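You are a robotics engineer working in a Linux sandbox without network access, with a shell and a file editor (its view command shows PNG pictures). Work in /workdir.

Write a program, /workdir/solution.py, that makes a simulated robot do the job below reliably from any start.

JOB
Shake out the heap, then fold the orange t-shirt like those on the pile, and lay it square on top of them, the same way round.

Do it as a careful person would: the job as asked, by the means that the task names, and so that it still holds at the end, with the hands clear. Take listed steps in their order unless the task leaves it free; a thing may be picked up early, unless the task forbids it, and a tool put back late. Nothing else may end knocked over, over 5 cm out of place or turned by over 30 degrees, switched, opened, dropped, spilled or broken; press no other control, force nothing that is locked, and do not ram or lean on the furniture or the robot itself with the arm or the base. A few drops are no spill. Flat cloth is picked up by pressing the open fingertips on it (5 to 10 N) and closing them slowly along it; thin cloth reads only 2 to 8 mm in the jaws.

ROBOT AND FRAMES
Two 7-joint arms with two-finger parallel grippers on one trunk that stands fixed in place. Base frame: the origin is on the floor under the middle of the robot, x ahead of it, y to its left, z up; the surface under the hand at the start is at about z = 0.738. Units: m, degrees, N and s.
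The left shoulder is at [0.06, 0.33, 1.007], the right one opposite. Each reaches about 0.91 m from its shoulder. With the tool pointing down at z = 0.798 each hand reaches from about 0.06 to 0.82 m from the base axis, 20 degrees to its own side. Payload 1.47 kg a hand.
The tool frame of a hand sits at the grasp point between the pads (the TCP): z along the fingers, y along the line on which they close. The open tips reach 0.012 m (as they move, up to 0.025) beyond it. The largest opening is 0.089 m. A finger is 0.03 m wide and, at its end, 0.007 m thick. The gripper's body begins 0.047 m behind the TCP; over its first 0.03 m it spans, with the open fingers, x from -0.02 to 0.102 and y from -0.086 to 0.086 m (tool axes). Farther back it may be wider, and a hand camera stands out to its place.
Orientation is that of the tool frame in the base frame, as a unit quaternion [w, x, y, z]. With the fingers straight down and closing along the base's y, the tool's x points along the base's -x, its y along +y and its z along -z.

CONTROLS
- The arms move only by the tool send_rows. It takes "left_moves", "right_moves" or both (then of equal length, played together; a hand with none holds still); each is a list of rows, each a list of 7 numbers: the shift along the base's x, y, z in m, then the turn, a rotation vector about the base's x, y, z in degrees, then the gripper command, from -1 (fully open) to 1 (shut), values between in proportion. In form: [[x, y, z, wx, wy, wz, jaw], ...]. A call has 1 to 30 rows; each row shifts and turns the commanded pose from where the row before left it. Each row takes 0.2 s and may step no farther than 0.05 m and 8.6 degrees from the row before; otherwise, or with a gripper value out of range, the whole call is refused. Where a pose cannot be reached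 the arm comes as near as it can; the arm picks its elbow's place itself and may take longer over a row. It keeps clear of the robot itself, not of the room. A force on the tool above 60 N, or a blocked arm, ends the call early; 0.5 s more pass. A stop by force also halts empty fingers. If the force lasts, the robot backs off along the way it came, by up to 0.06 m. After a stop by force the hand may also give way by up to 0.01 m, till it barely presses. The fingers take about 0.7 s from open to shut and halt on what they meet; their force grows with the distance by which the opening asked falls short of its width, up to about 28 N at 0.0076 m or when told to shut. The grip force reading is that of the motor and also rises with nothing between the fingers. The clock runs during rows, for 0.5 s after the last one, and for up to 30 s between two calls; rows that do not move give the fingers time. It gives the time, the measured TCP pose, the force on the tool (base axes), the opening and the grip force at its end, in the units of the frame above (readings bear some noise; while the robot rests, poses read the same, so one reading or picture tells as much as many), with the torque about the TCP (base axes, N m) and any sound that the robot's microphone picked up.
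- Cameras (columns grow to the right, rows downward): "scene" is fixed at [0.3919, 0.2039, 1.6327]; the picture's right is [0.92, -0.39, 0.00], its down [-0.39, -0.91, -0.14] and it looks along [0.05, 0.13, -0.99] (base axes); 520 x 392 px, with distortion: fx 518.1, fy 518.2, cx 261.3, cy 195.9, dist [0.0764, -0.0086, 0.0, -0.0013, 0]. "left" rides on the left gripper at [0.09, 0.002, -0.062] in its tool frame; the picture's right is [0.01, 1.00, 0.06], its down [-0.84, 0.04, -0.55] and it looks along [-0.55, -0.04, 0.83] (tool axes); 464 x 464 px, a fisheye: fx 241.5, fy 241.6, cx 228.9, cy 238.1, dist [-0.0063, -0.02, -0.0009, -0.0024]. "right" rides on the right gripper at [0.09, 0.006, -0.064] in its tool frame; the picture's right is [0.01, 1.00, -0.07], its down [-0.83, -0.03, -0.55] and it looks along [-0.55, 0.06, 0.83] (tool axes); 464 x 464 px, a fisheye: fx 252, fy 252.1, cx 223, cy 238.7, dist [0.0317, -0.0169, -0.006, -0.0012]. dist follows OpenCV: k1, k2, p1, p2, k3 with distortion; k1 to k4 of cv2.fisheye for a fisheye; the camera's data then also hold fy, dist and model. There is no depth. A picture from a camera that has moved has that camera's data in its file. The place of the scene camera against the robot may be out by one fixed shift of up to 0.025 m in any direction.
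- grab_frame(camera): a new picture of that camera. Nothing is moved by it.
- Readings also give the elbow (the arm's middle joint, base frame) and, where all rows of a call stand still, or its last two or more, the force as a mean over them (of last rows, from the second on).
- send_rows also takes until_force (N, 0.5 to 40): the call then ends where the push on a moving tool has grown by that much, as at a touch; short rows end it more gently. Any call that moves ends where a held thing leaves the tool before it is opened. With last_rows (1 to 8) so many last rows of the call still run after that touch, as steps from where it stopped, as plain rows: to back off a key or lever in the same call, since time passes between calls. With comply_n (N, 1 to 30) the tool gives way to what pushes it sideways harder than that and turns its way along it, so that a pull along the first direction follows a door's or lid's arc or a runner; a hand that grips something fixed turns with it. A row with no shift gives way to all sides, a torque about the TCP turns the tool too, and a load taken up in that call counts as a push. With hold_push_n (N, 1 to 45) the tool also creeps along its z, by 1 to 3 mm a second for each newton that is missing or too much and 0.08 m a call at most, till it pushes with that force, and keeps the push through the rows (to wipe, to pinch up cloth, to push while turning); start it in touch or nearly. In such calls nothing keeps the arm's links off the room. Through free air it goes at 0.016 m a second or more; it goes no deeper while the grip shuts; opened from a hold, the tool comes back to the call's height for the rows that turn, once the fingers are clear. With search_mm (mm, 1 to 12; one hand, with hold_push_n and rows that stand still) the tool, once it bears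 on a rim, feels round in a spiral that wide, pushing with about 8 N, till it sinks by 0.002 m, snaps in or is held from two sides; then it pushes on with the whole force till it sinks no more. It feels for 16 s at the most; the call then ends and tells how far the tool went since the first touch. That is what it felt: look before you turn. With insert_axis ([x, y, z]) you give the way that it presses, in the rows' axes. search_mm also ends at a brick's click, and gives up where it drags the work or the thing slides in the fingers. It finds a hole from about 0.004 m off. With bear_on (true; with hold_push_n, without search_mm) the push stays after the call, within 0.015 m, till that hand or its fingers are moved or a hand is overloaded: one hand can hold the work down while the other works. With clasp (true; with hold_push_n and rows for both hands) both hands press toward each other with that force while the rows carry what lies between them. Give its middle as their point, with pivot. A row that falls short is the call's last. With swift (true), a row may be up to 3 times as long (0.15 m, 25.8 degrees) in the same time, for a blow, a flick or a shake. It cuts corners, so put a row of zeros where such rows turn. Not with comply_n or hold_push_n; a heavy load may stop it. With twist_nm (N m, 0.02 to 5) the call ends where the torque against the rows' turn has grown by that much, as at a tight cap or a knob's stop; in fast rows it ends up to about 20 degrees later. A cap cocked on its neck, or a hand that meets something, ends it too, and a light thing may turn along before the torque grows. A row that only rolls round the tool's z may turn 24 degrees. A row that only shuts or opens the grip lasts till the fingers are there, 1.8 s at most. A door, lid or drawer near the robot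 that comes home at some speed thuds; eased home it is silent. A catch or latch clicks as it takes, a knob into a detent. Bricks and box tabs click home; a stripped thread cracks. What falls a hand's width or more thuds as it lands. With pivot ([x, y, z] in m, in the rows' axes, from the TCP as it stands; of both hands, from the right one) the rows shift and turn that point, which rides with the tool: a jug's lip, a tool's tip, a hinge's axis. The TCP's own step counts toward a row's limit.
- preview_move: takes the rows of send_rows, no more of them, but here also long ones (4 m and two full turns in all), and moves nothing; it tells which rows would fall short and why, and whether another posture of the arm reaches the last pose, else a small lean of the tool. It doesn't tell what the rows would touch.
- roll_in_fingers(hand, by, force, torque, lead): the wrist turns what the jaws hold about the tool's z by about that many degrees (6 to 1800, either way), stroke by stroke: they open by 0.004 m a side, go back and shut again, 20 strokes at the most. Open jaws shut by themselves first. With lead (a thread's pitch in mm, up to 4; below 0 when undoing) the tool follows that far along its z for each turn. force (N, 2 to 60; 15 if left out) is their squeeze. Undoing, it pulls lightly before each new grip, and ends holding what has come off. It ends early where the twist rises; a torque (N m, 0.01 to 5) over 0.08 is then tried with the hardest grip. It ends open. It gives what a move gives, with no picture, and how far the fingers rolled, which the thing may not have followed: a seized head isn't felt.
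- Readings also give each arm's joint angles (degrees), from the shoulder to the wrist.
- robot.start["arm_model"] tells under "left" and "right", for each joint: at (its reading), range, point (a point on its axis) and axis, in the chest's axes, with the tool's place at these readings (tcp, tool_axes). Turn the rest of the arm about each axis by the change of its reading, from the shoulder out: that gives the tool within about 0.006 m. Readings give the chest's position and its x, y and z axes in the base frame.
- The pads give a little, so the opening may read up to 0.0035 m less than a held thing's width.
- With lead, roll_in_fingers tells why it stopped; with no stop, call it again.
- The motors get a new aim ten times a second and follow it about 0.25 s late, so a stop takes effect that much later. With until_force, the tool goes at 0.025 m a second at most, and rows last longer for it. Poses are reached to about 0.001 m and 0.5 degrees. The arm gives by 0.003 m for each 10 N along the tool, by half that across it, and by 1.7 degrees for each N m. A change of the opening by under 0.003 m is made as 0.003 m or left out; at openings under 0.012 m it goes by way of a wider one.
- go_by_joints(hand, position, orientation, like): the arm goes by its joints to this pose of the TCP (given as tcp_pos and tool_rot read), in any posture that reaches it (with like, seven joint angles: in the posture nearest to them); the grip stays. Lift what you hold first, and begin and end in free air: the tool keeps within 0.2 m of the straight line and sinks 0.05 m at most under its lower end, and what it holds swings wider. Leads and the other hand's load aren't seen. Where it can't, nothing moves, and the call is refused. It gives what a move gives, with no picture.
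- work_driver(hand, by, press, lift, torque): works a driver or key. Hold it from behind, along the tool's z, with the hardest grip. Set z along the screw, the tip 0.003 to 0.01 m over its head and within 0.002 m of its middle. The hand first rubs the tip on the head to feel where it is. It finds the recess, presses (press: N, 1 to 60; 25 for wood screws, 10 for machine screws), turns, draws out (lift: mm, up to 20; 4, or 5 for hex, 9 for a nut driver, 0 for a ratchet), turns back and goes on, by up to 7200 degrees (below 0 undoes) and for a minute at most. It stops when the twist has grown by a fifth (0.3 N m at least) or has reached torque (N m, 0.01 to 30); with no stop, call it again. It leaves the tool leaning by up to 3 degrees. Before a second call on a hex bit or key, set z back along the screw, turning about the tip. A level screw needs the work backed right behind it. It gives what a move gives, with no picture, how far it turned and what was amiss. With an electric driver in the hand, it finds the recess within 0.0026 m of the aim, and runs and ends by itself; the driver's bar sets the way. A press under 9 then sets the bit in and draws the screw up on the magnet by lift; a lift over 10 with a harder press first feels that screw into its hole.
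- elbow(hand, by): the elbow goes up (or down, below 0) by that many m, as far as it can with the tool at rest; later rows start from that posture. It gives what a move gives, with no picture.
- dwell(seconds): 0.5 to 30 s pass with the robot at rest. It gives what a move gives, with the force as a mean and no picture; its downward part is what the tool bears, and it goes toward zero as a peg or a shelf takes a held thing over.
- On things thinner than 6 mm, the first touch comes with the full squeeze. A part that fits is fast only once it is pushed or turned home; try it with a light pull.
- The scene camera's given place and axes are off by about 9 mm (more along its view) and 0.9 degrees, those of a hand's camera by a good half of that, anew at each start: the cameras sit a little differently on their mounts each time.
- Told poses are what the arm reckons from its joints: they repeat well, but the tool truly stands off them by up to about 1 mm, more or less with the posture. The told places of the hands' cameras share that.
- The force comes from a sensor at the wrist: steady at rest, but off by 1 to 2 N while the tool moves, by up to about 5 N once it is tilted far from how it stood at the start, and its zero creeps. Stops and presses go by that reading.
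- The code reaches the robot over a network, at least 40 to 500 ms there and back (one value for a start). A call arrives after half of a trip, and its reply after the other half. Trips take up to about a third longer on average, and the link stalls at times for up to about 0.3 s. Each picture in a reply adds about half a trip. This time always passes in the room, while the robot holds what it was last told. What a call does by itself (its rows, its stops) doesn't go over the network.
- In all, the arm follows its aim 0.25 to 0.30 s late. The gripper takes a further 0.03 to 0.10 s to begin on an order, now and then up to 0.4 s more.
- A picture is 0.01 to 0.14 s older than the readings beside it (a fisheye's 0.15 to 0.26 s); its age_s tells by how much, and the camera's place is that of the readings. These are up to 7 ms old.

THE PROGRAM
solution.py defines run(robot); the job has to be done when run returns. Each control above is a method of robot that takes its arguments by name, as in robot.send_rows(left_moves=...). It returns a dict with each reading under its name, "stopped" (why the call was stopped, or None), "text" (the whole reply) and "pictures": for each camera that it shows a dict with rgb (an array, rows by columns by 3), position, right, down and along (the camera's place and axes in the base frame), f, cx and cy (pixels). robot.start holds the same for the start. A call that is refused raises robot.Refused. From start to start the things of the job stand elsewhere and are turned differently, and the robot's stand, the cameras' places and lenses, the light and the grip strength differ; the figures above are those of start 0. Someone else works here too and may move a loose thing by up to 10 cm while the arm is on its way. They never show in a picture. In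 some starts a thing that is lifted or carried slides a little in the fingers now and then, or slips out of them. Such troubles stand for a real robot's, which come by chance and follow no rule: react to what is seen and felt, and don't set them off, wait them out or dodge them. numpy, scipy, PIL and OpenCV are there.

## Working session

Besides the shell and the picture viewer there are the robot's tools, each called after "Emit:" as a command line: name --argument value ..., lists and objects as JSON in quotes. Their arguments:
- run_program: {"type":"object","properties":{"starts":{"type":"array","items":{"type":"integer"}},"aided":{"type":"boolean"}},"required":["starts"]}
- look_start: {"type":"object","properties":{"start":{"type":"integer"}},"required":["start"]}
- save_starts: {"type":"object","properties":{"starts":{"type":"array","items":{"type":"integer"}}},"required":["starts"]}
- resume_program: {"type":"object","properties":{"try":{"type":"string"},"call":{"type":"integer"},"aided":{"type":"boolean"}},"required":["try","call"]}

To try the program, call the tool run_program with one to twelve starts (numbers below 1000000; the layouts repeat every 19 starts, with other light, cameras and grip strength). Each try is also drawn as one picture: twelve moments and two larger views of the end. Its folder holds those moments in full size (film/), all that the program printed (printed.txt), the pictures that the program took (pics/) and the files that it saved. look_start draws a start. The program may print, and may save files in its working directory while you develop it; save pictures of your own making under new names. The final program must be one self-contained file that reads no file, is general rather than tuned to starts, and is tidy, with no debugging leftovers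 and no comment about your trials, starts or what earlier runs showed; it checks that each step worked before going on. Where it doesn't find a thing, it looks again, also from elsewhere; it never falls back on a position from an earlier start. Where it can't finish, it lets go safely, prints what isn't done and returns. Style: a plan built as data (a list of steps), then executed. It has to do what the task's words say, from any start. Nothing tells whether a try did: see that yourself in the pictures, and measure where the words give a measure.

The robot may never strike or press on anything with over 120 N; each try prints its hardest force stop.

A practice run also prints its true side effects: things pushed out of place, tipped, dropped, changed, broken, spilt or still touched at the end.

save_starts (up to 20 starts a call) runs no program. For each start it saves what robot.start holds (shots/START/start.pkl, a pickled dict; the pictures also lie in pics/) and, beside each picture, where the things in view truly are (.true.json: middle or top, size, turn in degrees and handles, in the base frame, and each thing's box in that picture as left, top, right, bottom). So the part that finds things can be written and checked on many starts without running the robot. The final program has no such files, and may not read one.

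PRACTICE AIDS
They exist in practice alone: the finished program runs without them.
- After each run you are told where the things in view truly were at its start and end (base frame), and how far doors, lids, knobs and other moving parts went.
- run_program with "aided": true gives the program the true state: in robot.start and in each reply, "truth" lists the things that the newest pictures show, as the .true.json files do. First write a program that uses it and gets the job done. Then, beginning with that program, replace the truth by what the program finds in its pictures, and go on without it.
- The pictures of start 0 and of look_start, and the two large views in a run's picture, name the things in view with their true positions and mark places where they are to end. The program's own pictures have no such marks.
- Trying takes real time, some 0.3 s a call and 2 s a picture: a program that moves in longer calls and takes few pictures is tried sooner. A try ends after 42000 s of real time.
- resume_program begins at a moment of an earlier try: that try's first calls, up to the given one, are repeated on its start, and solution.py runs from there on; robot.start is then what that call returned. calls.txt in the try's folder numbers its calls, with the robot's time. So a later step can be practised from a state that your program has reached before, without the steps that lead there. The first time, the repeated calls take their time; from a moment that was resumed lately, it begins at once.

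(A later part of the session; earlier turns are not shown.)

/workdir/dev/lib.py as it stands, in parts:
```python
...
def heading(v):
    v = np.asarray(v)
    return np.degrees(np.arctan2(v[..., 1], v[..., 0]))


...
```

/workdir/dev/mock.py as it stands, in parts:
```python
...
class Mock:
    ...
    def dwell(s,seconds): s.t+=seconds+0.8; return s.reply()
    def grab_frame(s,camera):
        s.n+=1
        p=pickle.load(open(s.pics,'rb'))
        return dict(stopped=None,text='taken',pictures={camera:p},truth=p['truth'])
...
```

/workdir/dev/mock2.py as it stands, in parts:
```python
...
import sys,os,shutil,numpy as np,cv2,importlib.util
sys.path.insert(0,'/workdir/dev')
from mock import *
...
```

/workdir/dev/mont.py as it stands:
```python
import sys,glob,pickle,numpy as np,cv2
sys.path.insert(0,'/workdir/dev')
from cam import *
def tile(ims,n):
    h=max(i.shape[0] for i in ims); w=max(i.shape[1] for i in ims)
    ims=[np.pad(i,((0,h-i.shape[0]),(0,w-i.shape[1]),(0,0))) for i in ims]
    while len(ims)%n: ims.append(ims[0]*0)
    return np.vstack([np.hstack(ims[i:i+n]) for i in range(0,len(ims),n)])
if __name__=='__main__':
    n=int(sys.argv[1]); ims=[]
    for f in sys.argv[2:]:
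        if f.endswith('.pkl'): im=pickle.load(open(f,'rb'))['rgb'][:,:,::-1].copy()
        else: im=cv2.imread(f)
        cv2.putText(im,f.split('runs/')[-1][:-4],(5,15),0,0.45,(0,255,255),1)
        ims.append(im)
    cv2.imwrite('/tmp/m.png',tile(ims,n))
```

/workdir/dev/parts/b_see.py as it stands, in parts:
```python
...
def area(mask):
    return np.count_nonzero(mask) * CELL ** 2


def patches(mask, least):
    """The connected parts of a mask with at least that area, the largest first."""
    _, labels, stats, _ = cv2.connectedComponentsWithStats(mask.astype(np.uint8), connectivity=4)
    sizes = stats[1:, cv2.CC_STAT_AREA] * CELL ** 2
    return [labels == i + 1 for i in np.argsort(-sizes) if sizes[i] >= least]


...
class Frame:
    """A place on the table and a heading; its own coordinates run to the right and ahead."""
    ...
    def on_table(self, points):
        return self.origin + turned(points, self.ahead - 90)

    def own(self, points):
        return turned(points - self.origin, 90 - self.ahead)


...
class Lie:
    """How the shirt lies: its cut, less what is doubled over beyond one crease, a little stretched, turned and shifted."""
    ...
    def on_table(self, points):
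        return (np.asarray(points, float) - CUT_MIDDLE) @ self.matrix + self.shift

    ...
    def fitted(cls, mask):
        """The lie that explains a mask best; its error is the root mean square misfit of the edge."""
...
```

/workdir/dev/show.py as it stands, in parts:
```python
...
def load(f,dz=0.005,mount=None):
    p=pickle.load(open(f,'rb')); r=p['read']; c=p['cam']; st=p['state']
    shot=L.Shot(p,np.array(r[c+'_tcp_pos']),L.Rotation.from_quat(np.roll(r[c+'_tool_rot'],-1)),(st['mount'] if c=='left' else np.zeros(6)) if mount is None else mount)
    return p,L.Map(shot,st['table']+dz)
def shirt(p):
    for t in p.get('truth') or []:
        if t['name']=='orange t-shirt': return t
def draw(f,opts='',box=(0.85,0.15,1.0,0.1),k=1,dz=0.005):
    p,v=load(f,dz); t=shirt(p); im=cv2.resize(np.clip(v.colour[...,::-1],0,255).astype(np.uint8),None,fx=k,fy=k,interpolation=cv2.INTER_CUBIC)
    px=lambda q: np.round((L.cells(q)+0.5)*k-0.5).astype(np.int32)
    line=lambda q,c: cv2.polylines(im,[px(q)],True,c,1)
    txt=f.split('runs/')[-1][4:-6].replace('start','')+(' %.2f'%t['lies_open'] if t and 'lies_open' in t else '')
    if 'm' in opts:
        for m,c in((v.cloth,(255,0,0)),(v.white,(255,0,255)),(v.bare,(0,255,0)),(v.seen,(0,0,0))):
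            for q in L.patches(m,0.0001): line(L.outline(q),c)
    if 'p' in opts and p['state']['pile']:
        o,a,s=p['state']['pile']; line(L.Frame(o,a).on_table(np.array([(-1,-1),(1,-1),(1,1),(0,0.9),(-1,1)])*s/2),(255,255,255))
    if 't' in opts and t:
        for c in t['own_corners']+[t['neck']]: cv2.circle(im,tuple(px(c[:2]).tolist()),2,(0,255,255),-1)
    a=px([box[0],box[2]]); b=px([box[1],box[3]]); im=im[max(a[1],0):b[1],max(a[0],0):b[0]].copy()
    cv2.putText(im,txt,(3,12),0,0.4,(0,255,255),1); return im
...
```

View /tmp/m.png

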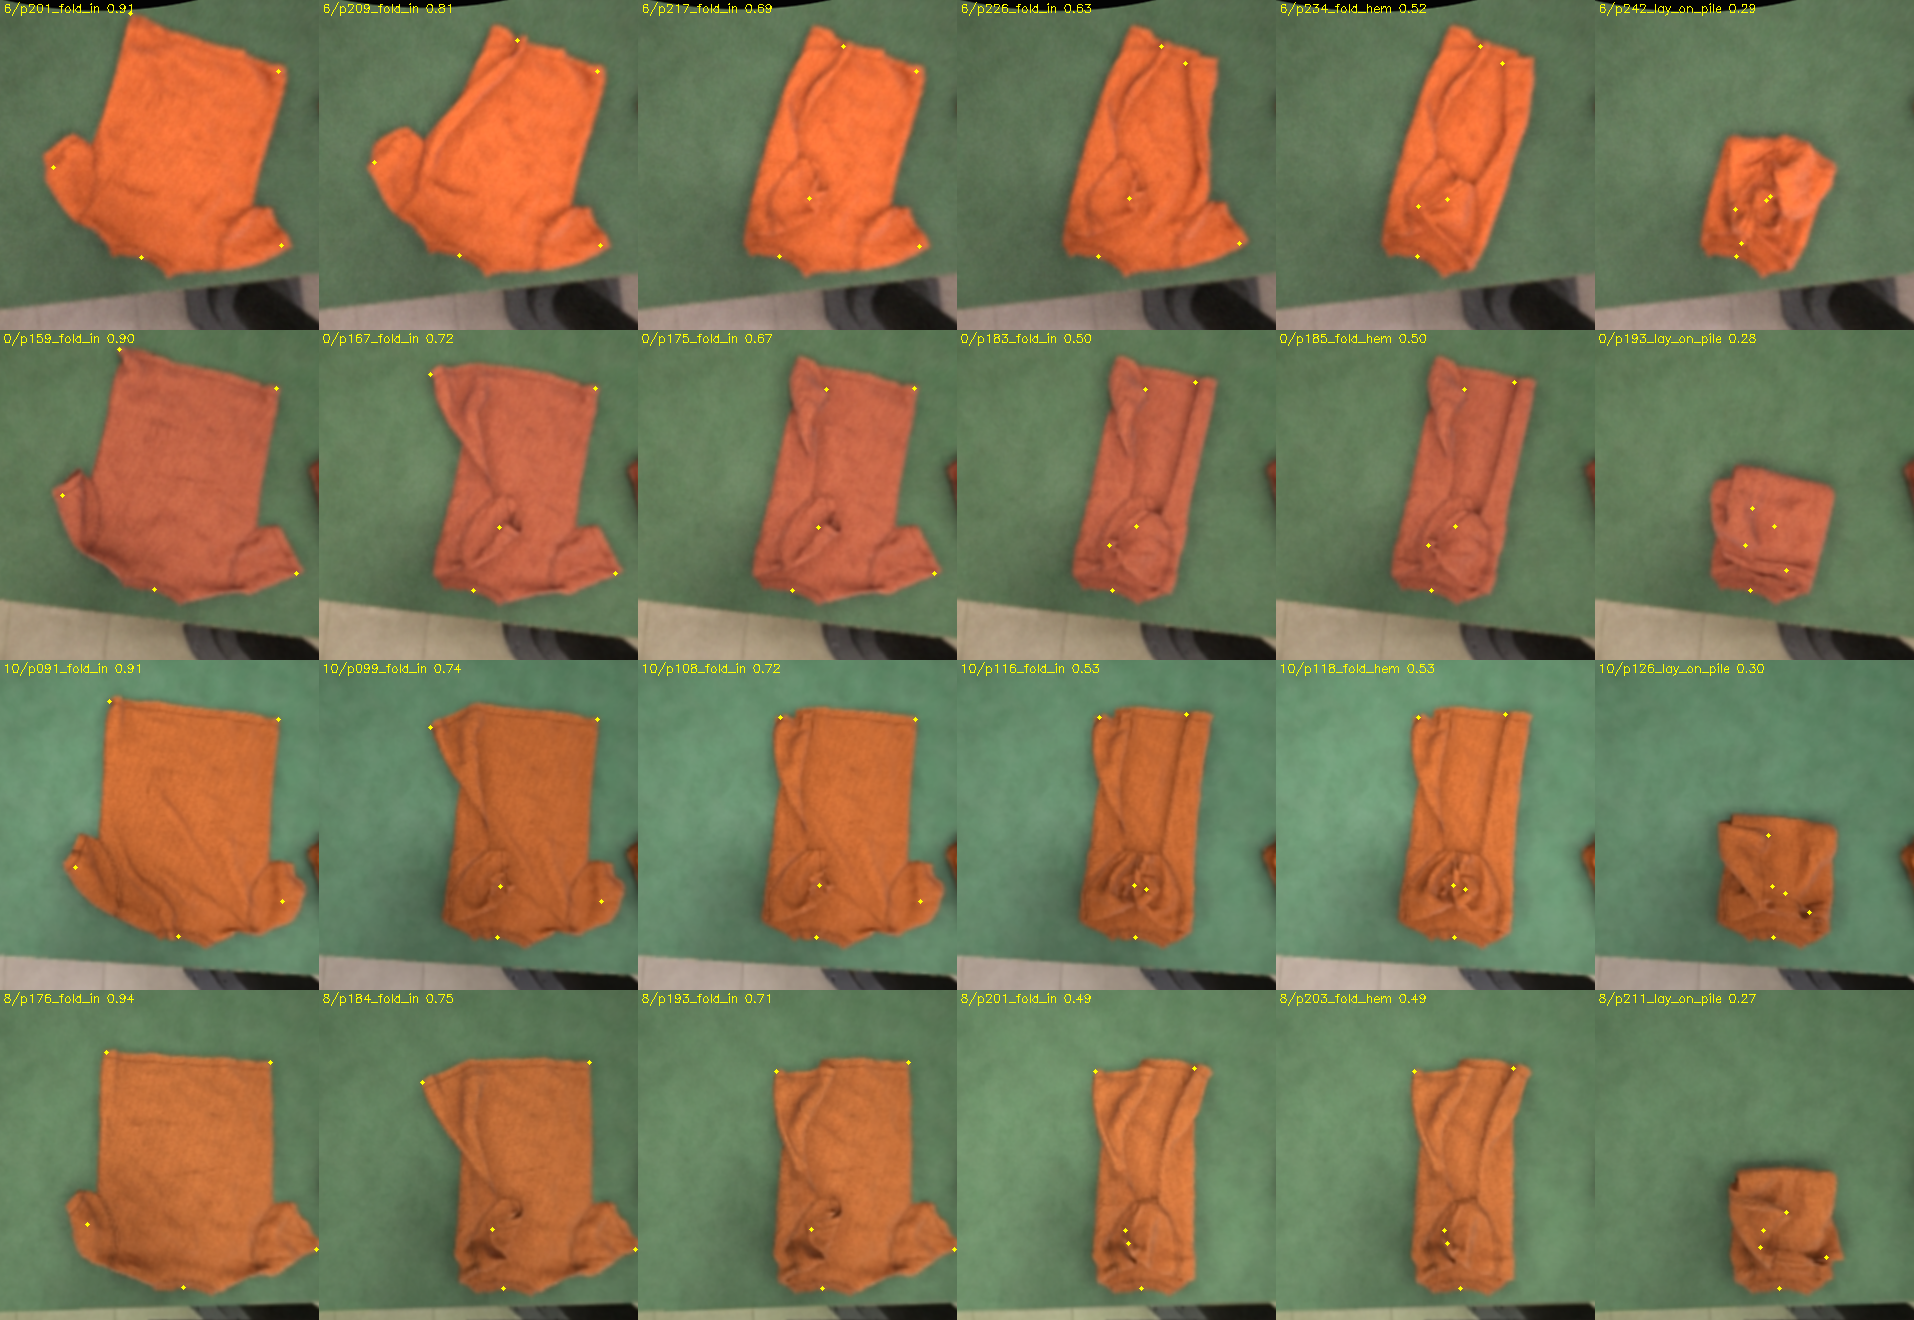

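```bash
cd /workdir && cp solution.py dev/sol_006.py && cat > solution.py <<'E'
import time,os
def run(robot):
    print('begin',time.time()%10000,os.getcwd(),list(robot.start.keys())[:30])
    robot.grab_frame(camera='left'); robot.dwell(seconds=1)
    print('end',time.time()%10000)
E
head -30 runs/006_start10/calls.txt | cut -c1-120; python3 -c "import time;print(time.time()%10000)"
```

```text
1 3.7 s go_by_joints
2 8.1 s go_by_joints
3 9.5 s send_rows
4 9.7 s grab_frame
5 13.1 s send_rows
6 15.4 s send_rows
7 17.3 s send_rows
8 19.3 s send_rows
9 19.5 s grab_frame
10 21.4 s send_rows
11 21.7 s grab_frame
12 23.3 s send_rows
13 23.6 s grab_frame
14 25.4 s send_rows
15 25.7 s grab_frame
16 28.1 s send_rows
17 28.4 s grab_frame
18 30.2 s send_rows
19 30.5 s grab_frame
20 34.0 s send_rows
21 34.2 s grab_frame
22 35.8 s send_rows
23 36.0 s grab_frame
24 40.3 s send_rows
25 40.5 s grab_frame
26 42.4 s send_rows
27 43.8 s send_rows
28 45.3 s send_rows
29 47.3 s send_rows
30 53.9 s send_rows
940.9956333637238
```

Emit:
resume_program --try "006_start10" --call 22 --aided true

```text
start 10: the program ran to its end; ended at 38 s after 2 calls; force stops 0; side effects: none; picture: runs/007_start10/film.png
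truly, at the start (base frame, m): orange t-shirt middle [0.502, 0.372, 0.773], its own corners (two of the hem, then the upper outer ends) [[0.423, 0.371, 0.743], [0.495, 0.377, 0.743], [0.545, 0.271, 0.742], [0.452, 0.451, 0.742]], the middle of its top edge [0.584, 0.345, 0.746], 21% lying open; folded orange t-shirt middle [0.398, 0.067, 0.771]; folded orange t-shirt middle [0.401, 0.075, 0.751]
truly, at the end (base frame, m): orange t-shirt middle [0.502, 0.372, 0.773], its own corners (two of the hem, then the upper outer ends) [[0.423, 0.371, 0.743], [0.495, 0.377, 0.743], [0.545, 0.271, 0.742], [0.452, 0.451, 0.742]], the middle of its top edge [0.584, 0.345, 0.746], 21% lying open
begin 1065.5255315303802 /workdir/runs/007_start10 ['stopped', 'text', 'time_s', 'left_tcp_pos', 'left_tool_rot', 'left_ft_force', 'left_mean force', 'left_ft_torque', 'left_grip_width', 'left_finger_force', 'left_joint angles', 'left_elbow', 'right_tcp_pos', 'right_tool_rot', 'right_ft_force', 'right_mean force', 'right_ft_torque', 'right_grip_width', 'right_finger_force', 'right_joint angles', 'right_elbow', "left joints allow a turn about the tool's z of", 'chest position', 'chest axes', 'truth', 'pictures', 'arm_model']
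end 1067.4277427196503
```

Emit:
resume_program --try "006_start0" --call 22 --aided true

```text
start 0: the program ran to its end; ended at 34 s after 2 calls; force stops 0; side effects: none; picture: runs/008_start0/film.png
truly, at the start (base frame, m): orange t-shirt middle [0.524, 0.34, 0.77], its own corners (two of the hem, then the upper outer ends) [[0.446, 0.345, 0.74], [0.518, 0.346, 0.74], [0.562, 0.237, 0.739], [0.479, 0.423, 0.739]], the middle of its top edge [0.605, 0.308, 0.743], 21% lying open; folded orange t-shirt middle [0.486, 0.068, 0.768]; folded orange t-shirt middle [0.489, 0.075, 0.748]
truly, at the end (base frame, m): orange t-shirt middle [0.524, 0.34, 0.77], its own corners (two of the hem, then the upper outer ends) [[0.446, 0.345, 0.74], [0.518, 0.346, 0.74], [0.562, 0.237, 0.739], [0.479, 0.423, 0.739]], the middle of its top edge [0.605, 0.308, 0.743], 21% lying open
begin 1147.5723168849945 /workdir/runs/008_start0 ['stopped', 'text', 'time_s', 'left_tcp_pos', 'left_tool_rot', 'left_ft_force', 'left_mean force', 'left_ft_torque', 'left_grip_width', 'left_finger_force', 'left_joint angles', 'left_elbow', 'right_tcp_pos', 'right_tool_rot', 'right_ft_force', 'right_mean force', 'right_ft_torque', 'right_grip_width', 'right_finger_force', 'right_joint angles', 'right_elbow', "left joints allow a turn about the tool's z of", 'chest position', 'chest axes', 'truth', 'pictures', 'arm_model']
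end 1149.3898849487305
```

```bash
cd /workdir && cat > dev/t_frame.py <<'E'
import sys,glob,numpy as np
sys.path.insert(0,'/workdir/dev')
from show import *
np.set_printoptions(precision=3,suppress=True,linewidth=200)
for f in sorted(glob.glob(f'runs/{sys.argv[1]}_start*/p*_spread_l.pkl')):
    p=pickle.load(open(f,'rb')); t=shirt(p)
    if not t or t.get('lies_open',0)<0.85 or p['read']['left_tcp_pos'][2]<1.24: continue
    p,v=load(f); o,a,s=p['state']['pile']; zone=(np.abs(L.Frame(o,a).own(L.GRID))<s/2+0.012).all(-1)
    m=L.patches(v.cloth&~zone,0.012)[0]; lie=L.Lie.fitted(m)
    n,h=lie.on_table([(0,0),(0,-0.4)]); fr=L.Frame(n,L.heading(n-h))
    print(f[5:22],round(L.area(m)/L.CUT_AREA,2),round(lie.error*1e3,1),'neck',fr.own(np.array(t['neck'][:2])),'corners',fr.own(np.array(t['own_corners'])[:,:2]).ravel(), n, round(fr.ahead))
E
python3 dev/t_frame.py 006; cat dev/mock2.py | head -95
```

```text
006_start0/p142_s 0.99 5.6 neck [ 0.017 -0.017] corners [ 0.148 -0.436 -0.145 -0.407 -0.232 -0.075  0.202 -0.156] [0.314 0.455] 171
006_start0/p157_s 1.0 4.6 neck [ 0.01  -0.005] corners [ 0.151 -0.422 -0.144 -0.403 -0.239 -0.08   0.204 -0.143] [0.324 0.452] 170
006_start10/p074_ 1.05 4.8 neck [ 0.003 -0.007] corners [ 0.154 -0.417 -0.151 -0.418 -0.235 -0.091  0.168 -0.127] [0.279 0.468] 170
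006_start10/p089_ 1.03 6.3 neck [-0.01  -0.003] corners [ 0.155 -0.417 -0.153 -0.412 -0.192 -0.085  0.189 -0.11 ] [0.296 0.426] 175
006_start6/p193_s 1.03 4.6 neck [ 0.007 -0.013] corners [ 0.156 -0.431 -0.133 -0.408 -0.229 -0.106  0.209 -0.123] [0.319 0.48 ] 163
006_start6/p195_s 0.97 5.2 neck [ 0.008 -0.006] corners [ 0.157 -0.423 -0.132 -0.401 -0.228 -0.099  0.21  -0.116] [0.325 0.477] 163
006_start6/p197_s 0.89 4.1 neck [ 0.012 -0.021] corners [ 0.157 -0.44  -0.132 -0.415 -0.225 -0.112  0.213 -0.133] [0.309 0.477] 164
006_start6/p199_s 1.03 4.5 neck [ 0.003 -0.012] corners [ 0.153 -0.43  -0.136 -0.408 -0.233 -0.106  0.205 -0.122] [0.321 0.483] 163
006_start8/p160_s 1.03 4.8 neck [ 0.003 -0.004] corners [ 0.153 -0.429 -0.151 -0.413 -0.244 -0.081  0.19  -0.126] [0.266 0.434] 175
006_start8/p174_s 1.04 5.6 neck [-0.005 -0.002] corners [ 0.147 -0.425 -0.151 -0.415 -0.244 -0.077  0.173 -0.111] [0.259 0.412] 178
"""mock with a toy cloth and drawn pictures: mock2.py starts..."""
import sys,os,shutil,numpy as np,cv2,importlib.util
sys.path.insert(0,'/workdir/dev')
from mock import *
import cam, lib as L
class Cloth:
    def __init__(s,c,z0,rng):
        h=0.019; I,J=np.meshgrid(np.arange(-13,14),np.arange(0,23),indexing='ij'); uv=np.stack([I*h,-0.402+J*h],-1)
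        ok=L.cut_distance(uv)<0.005; idx=-np.ones(ok.shape,int); idx[ok]=np.arange(ok.sum()); s.uv=uv[ok]; s.groups=[]; s.z0=z0
        pad=np.pad(idx,3,constant_values=-1); sh=lambda a,b: pad[3+a:3+a+27,3+b:3+b+23]
        for a,b,k in((1,0,1),(0,1,1),(1,1,1),(1,-1,1),(2,0,.3),(0,2,.3)):
            for par in(0,1):
                m=ok&(sh(a,b)>=0)&(((I//a) if a else (J//b))%2==par); i,j=idx[m],sh(a,b)[m]; s.groups.append((i,j,h*np.hypot(a,b),k))
        t=np.concatenate([np.stack([idx,sh(1,0),sh(1,1)],-1).reshape(-1,3),np.stack([idx,sh(1,1),sh(0,1)],-1).reshape(-1,3)]); s.tri=t[(t>=0).all(1)]
        m=s.uv[s.tri].mean(1); s.white=isprint(m)
        q=s.uv-L.CUT_MIDDLE
        for k in range(7):
            n=L.toward(k*130+rng.uniform(0,50)); d=np.maximum(q@n-0.075,0); q=q-2*d[:,None]*n
        s.p=np.c_[L.turned(q,rng.uniform(0,360))+c,z0+rng.uniform(0,0.002,len(q))]; s.v=s.p*0; s.held={}; s.order=np.zeros(len(q)); s.t=0
    def step(s,a,b,T=0.2):
        if not s.held and np.abs(s.v).max()<0.01 and s.p[:,2].max()<s.z0+0.03: return
        n=int(T/0.002)
        for k in range(n):
            s.v[:,2]-=9.81*0.002; s.v*=0.994; q=s.p+0.002*s.v
            for i,j,l,st in s.groups:
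                d=q[j]-q[i]; c=d*(0.5*st*(1-l/(np.sqrt((d*d).sum(1))+1e-9)))[:,None]; q[i]+=c; q[j]-=c
            for h,(i,off) in s.held.items(): q[i]=a[h]+(b[h]-a[h])*(k+1)/n+off
            pen=np.maximum(s.z0-q[:,2],0); q[:,2]+=pen; dx=q[:,:2]-s.p[:,:2]; q[:,:2]-=dx*np.minimum(1,0.9*pen/(np.sqrt((dx*dx).sum(1))+1e-12))[:,None]
            s.v=(q-s.p)/0.002; s.p=q
        s.t+=T; s.order[s.p[:,2]>s.z0+0.01]=s.t
def isprint(m): return (np.hypot(m[...,0]/0.06,(m[...,1]+0.118)/0.03)<1)|((abs(m[...,0])<0.065)&(abs(m[...,1]+0.172)<0.011))
class Mock2(Mock):
    def __init__(s,n):
        super().__init__(n%19); s.rng=np.random.default_rng(n); s.cloth=Cloth(np.array(s.truth[0]['centre'][:2]),s.z0,s.rng)
        T=[t for f in glob.glob(f'/workdir/shots/{n%19}/pics/*.true.json') for t in json.load(open(f))['things'] if t['name'].startswith('folded')]
        t=max(T,key=lambda t:t['top_z']); c=np.array(t['corners'])[:,:2]; o=np.argsort(c@L.toward(12))
        s.pile=L.Frame(t['centre'][:2],L.heading(c[o[2:]].mean(0)-c[o[:2]].mean(0))); s.edge=s.rng.uniform(0.18,0.3); s.mount=s.rng.normal(0,1,6)*([0.003]*3+[0.005]*3)
        s.tip={h:s.tipof(h) for h in s.arm}; s.film=[]
    def tipof(s,h):
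        p,R=s.arm[h].fk(s.arm[h].q)[:2]; return p+R[:,2]*0.02
    def line(s,h):
        p,R,pts,_=s.arm[h].fk(s.arm[h].q); P=np.array([[*L.SHOULDER[h][:2],0.74],L.SHOULDER[h],pts[3],pts[4],pts[5],p-R[:,2]*0.247,p-R[:,2]*0.09]); return np.concatenate([np.linspace(a,b,8) for a,b in zip(P,P[1:])])
    def send_rows(s,left_moves=None,right_moves=None,until_force=None,**kw):
        mv={h:m for h,m in(('left',left_moves),('right',right_moves)) if m is not None}; n={len(m) for m in mv.values()}; assert len(n)==1; n=n.pop(); assert 1<=n<=30; near=9; stop=None; k=s.n
        for i in range(n):
            r=super().send_rows(**{h+'_moves':[m[i]] for h,m in mv.items()},until_force=until_force or kw.get('hold_push_n'),**kw); s.t-=0.8; s.n=k
            new={h:s.tipof(h) for h in s.arm}; C=s.cloth
            for h in mv:
                if s.w[h]>0.01: C.held.pop(h,None)
                elif h not in C.held and s.w[h]<0.002 and 'hold_push_n' in kw:
                    j=np.where(L.norm(C.p[:,:2]-new[h][:2])<0.018)[0]
                    if len(j): C.held[h]=(j[[np.argmin(L.norm(C.p[j]-new[h]))]] if len(j)<5 else j,0)
            C.step(s.tip,new); s.tip=new
            near=min(near,L.norm(s.line('left')[:,None]-s.line('right')).min())
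            if until_force:
                stop=r['stopped']
                if len(C.held)==2 and L.norm(new['left']-new['right'])>0.04+L.norm(C.uv[C.held['left'][0]][:,None]-C.uv[C.held['right'][0]]).min(): stop='force'
                if stop: break
        C.step(new,new,0.5); s.t+=0.8
        if near<0.115: print('MOCK: arms near',s.n+1,round(near,3))
        return s.reply(stop)
    def reply(s,stopped=None):
        r=super().reply(stopped)
        for h in s.arm:
            if s.w[h]<0.002 and h not in s.cloth.held: r[h+'_grip_width']=0.0
        return r
    def grab_frame(s,camera):
        s.n+=1; p0=s.start['pictures'][camera]; pic=dict(p0)
        if camera!='scene':
            R0=Rot.from_quat(np.roll(s.start[camera+'_tool_rot'],-1)).as_matrix(); p,R=s.arm[camera].fk(s.arm[camera].q)[:2]; M=R@R0.T
            pic.update(position=p+M@(p0['position']-s.start[camera+'_tcp_pos']),**{k:M@p0[k] for k in('right','down','along')})
        A=np.array([pic[k] for k in('right','down','along')]); B=Rot.from_rotvec(s.mount[3:]).as_matrix()@A
        true=dict(pic,position=pic['position']+s.mount[:3]@A,right=B[0],down=B[1],along=B[2]); H,W=p0['rgb'].shape[:2]
        d=cam.rays(true,np.stack(np.meshgrid(np.arange(W),np.arange(H)),-1)).reshape(H,W,3)
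        hit=lambda z: true['position'][:2]+d[...,:2]*((z-true['position'][2])/np.minimum(d[...,2:],-1e-3))
        im=np.zeros((H,W,3),np.uint8)+np.uint8([150,140,115]); q=hit(s.z0); im[(q[...,0]>s.edge)&(q[...,0]<1.02)&(abs(q[...,1]-0.5)<0.72)]=(95,130,90)
        q=s.pile.own(hit(s.z0+0.038)); m=(abs(q)<[0.087,0.1]).all(-1); im[m]=(215,105,50); im[m&isprint(q-[0,0.097])]=(235,225,200)
        C=s.cloth; u,v,ok=cam.project(true,C.p); px=np.round(np.c_[u,v]*16).astype(np.int32); T=C.p[C.tri]; up=np.cross(T[:,1]-T[:,0],T[:,2]-T[:,0])[:,2]>0
        for k in np.argsort(C.order[C.tri].mean(1)):
            if ok[C.tri[k]].all(): cv2.fillConvexPoly(im,px[C.tri[k]],(235,225,200) if up[k] and C.white[k] else (215,105,50) if up[k] else (195,92,45),shift=4)
        pic['rgb']=cv2.GaussianBlur(im,(0,0),0.7); s.film.append(cv2.resize(im[:320,:,::-1],None,fx=0.5,fy=0.5))
        return dict(stopped=None,text='taken',pictures={camera:pic})
if __name__=='__main__':
    from mont import tile
    for n in sys.argv[1:]:
        d=f'/tmp/runs/x_start{n}'; os.chdir('/tmp'); shutil.rmtree(d,ignore_errors=True); os.makedirs(d); os.chdir(d)
        spec=importlib.util.spec_from_file_location('sol','/workdir/solution.py'); m=importlib.util.module_from_spec(spec); spec.loader.exec_module(m)
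        r=Mock2(int(n)); m.run(r); print(n,'ok',round(r.t),'mount',r.mount.round(4),'pile',r.pile.origin,round(r.pile.ahead,1),r.z0)
        cv2.imwrite('/tmp/m.png',tile(r.film[9:] or r.film,8))
```

```bash
cd /workdir && python3 - <<'E'
import pickle,glob,cv2,numpy as np,sys
sys.path.insert(0,'dev')
from mont import tile
ims=[]
for n in (0,6,10):
    fs=[sorted(glob.glob(f'runs/006_start{n}/p*find_pile*'))[1]]+sorted(glob.glob(f'runs/006_start{n}/p*check_pile*'))
    for f in fs: ims.append(pickle.load(open(f,'rb'))['rgb'][...,::-1].copy())
cv2.imwrite('/tmp/m.png',tile(ims,4))
E
grep -h '^pile' runs/005_*/log.txt runs/006_*/log.txt | awk '{print $2,$3,$4,$5}' | sort | cut -c1-40 | tr '\n' ';'
```

```text
[ 0.3973 -0.0019] 4.6679;[ 0.3977 -0.0015] 3.1165;[ 0.4306 -0.0067] -8.3427;[ 0.4651 -0.022 ];[ 0.4666 -0.0039] -1.3715;[ 0.4669 -0.0041] 0.2552;[0.3941 0.0676] 21.6566 [0.1796;[0.4046 0.0314] 0.9826 [0.1811;[0.4131 0.0624] 11.8991 [0.1808;[0.4138 0.1701] -14.5777 [0.18;[0.4239 0.0662] 21.4245 [0.1803;[0.4355 0.0758] 29.2619 [0.1824;[0.4356 0.076 ] 28.6605;[0.4362 0.1448] 1.6678 [0.1799;[0.4362 0.1456] 0.976 [0.1797;[0.4364 0.0327] -15.7887 [0.1809;[0.481 0.0692] 16.0884 [0.1798;[0.4899 0.0453] -14.555 [0.1801;[0.4981 0.1262] 0.1977 [0.1813;[0.5004 0.1547] -2.0222 [0.1806;[0.5006 0.1549] -2.7306 [0.1806;[0.5167 0.0343] 17.8796 [0.1814;[0.5442 0.0168] 12.493 [0.1804;[0.5836 0.0297] 40.0724 [0.1818;
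```

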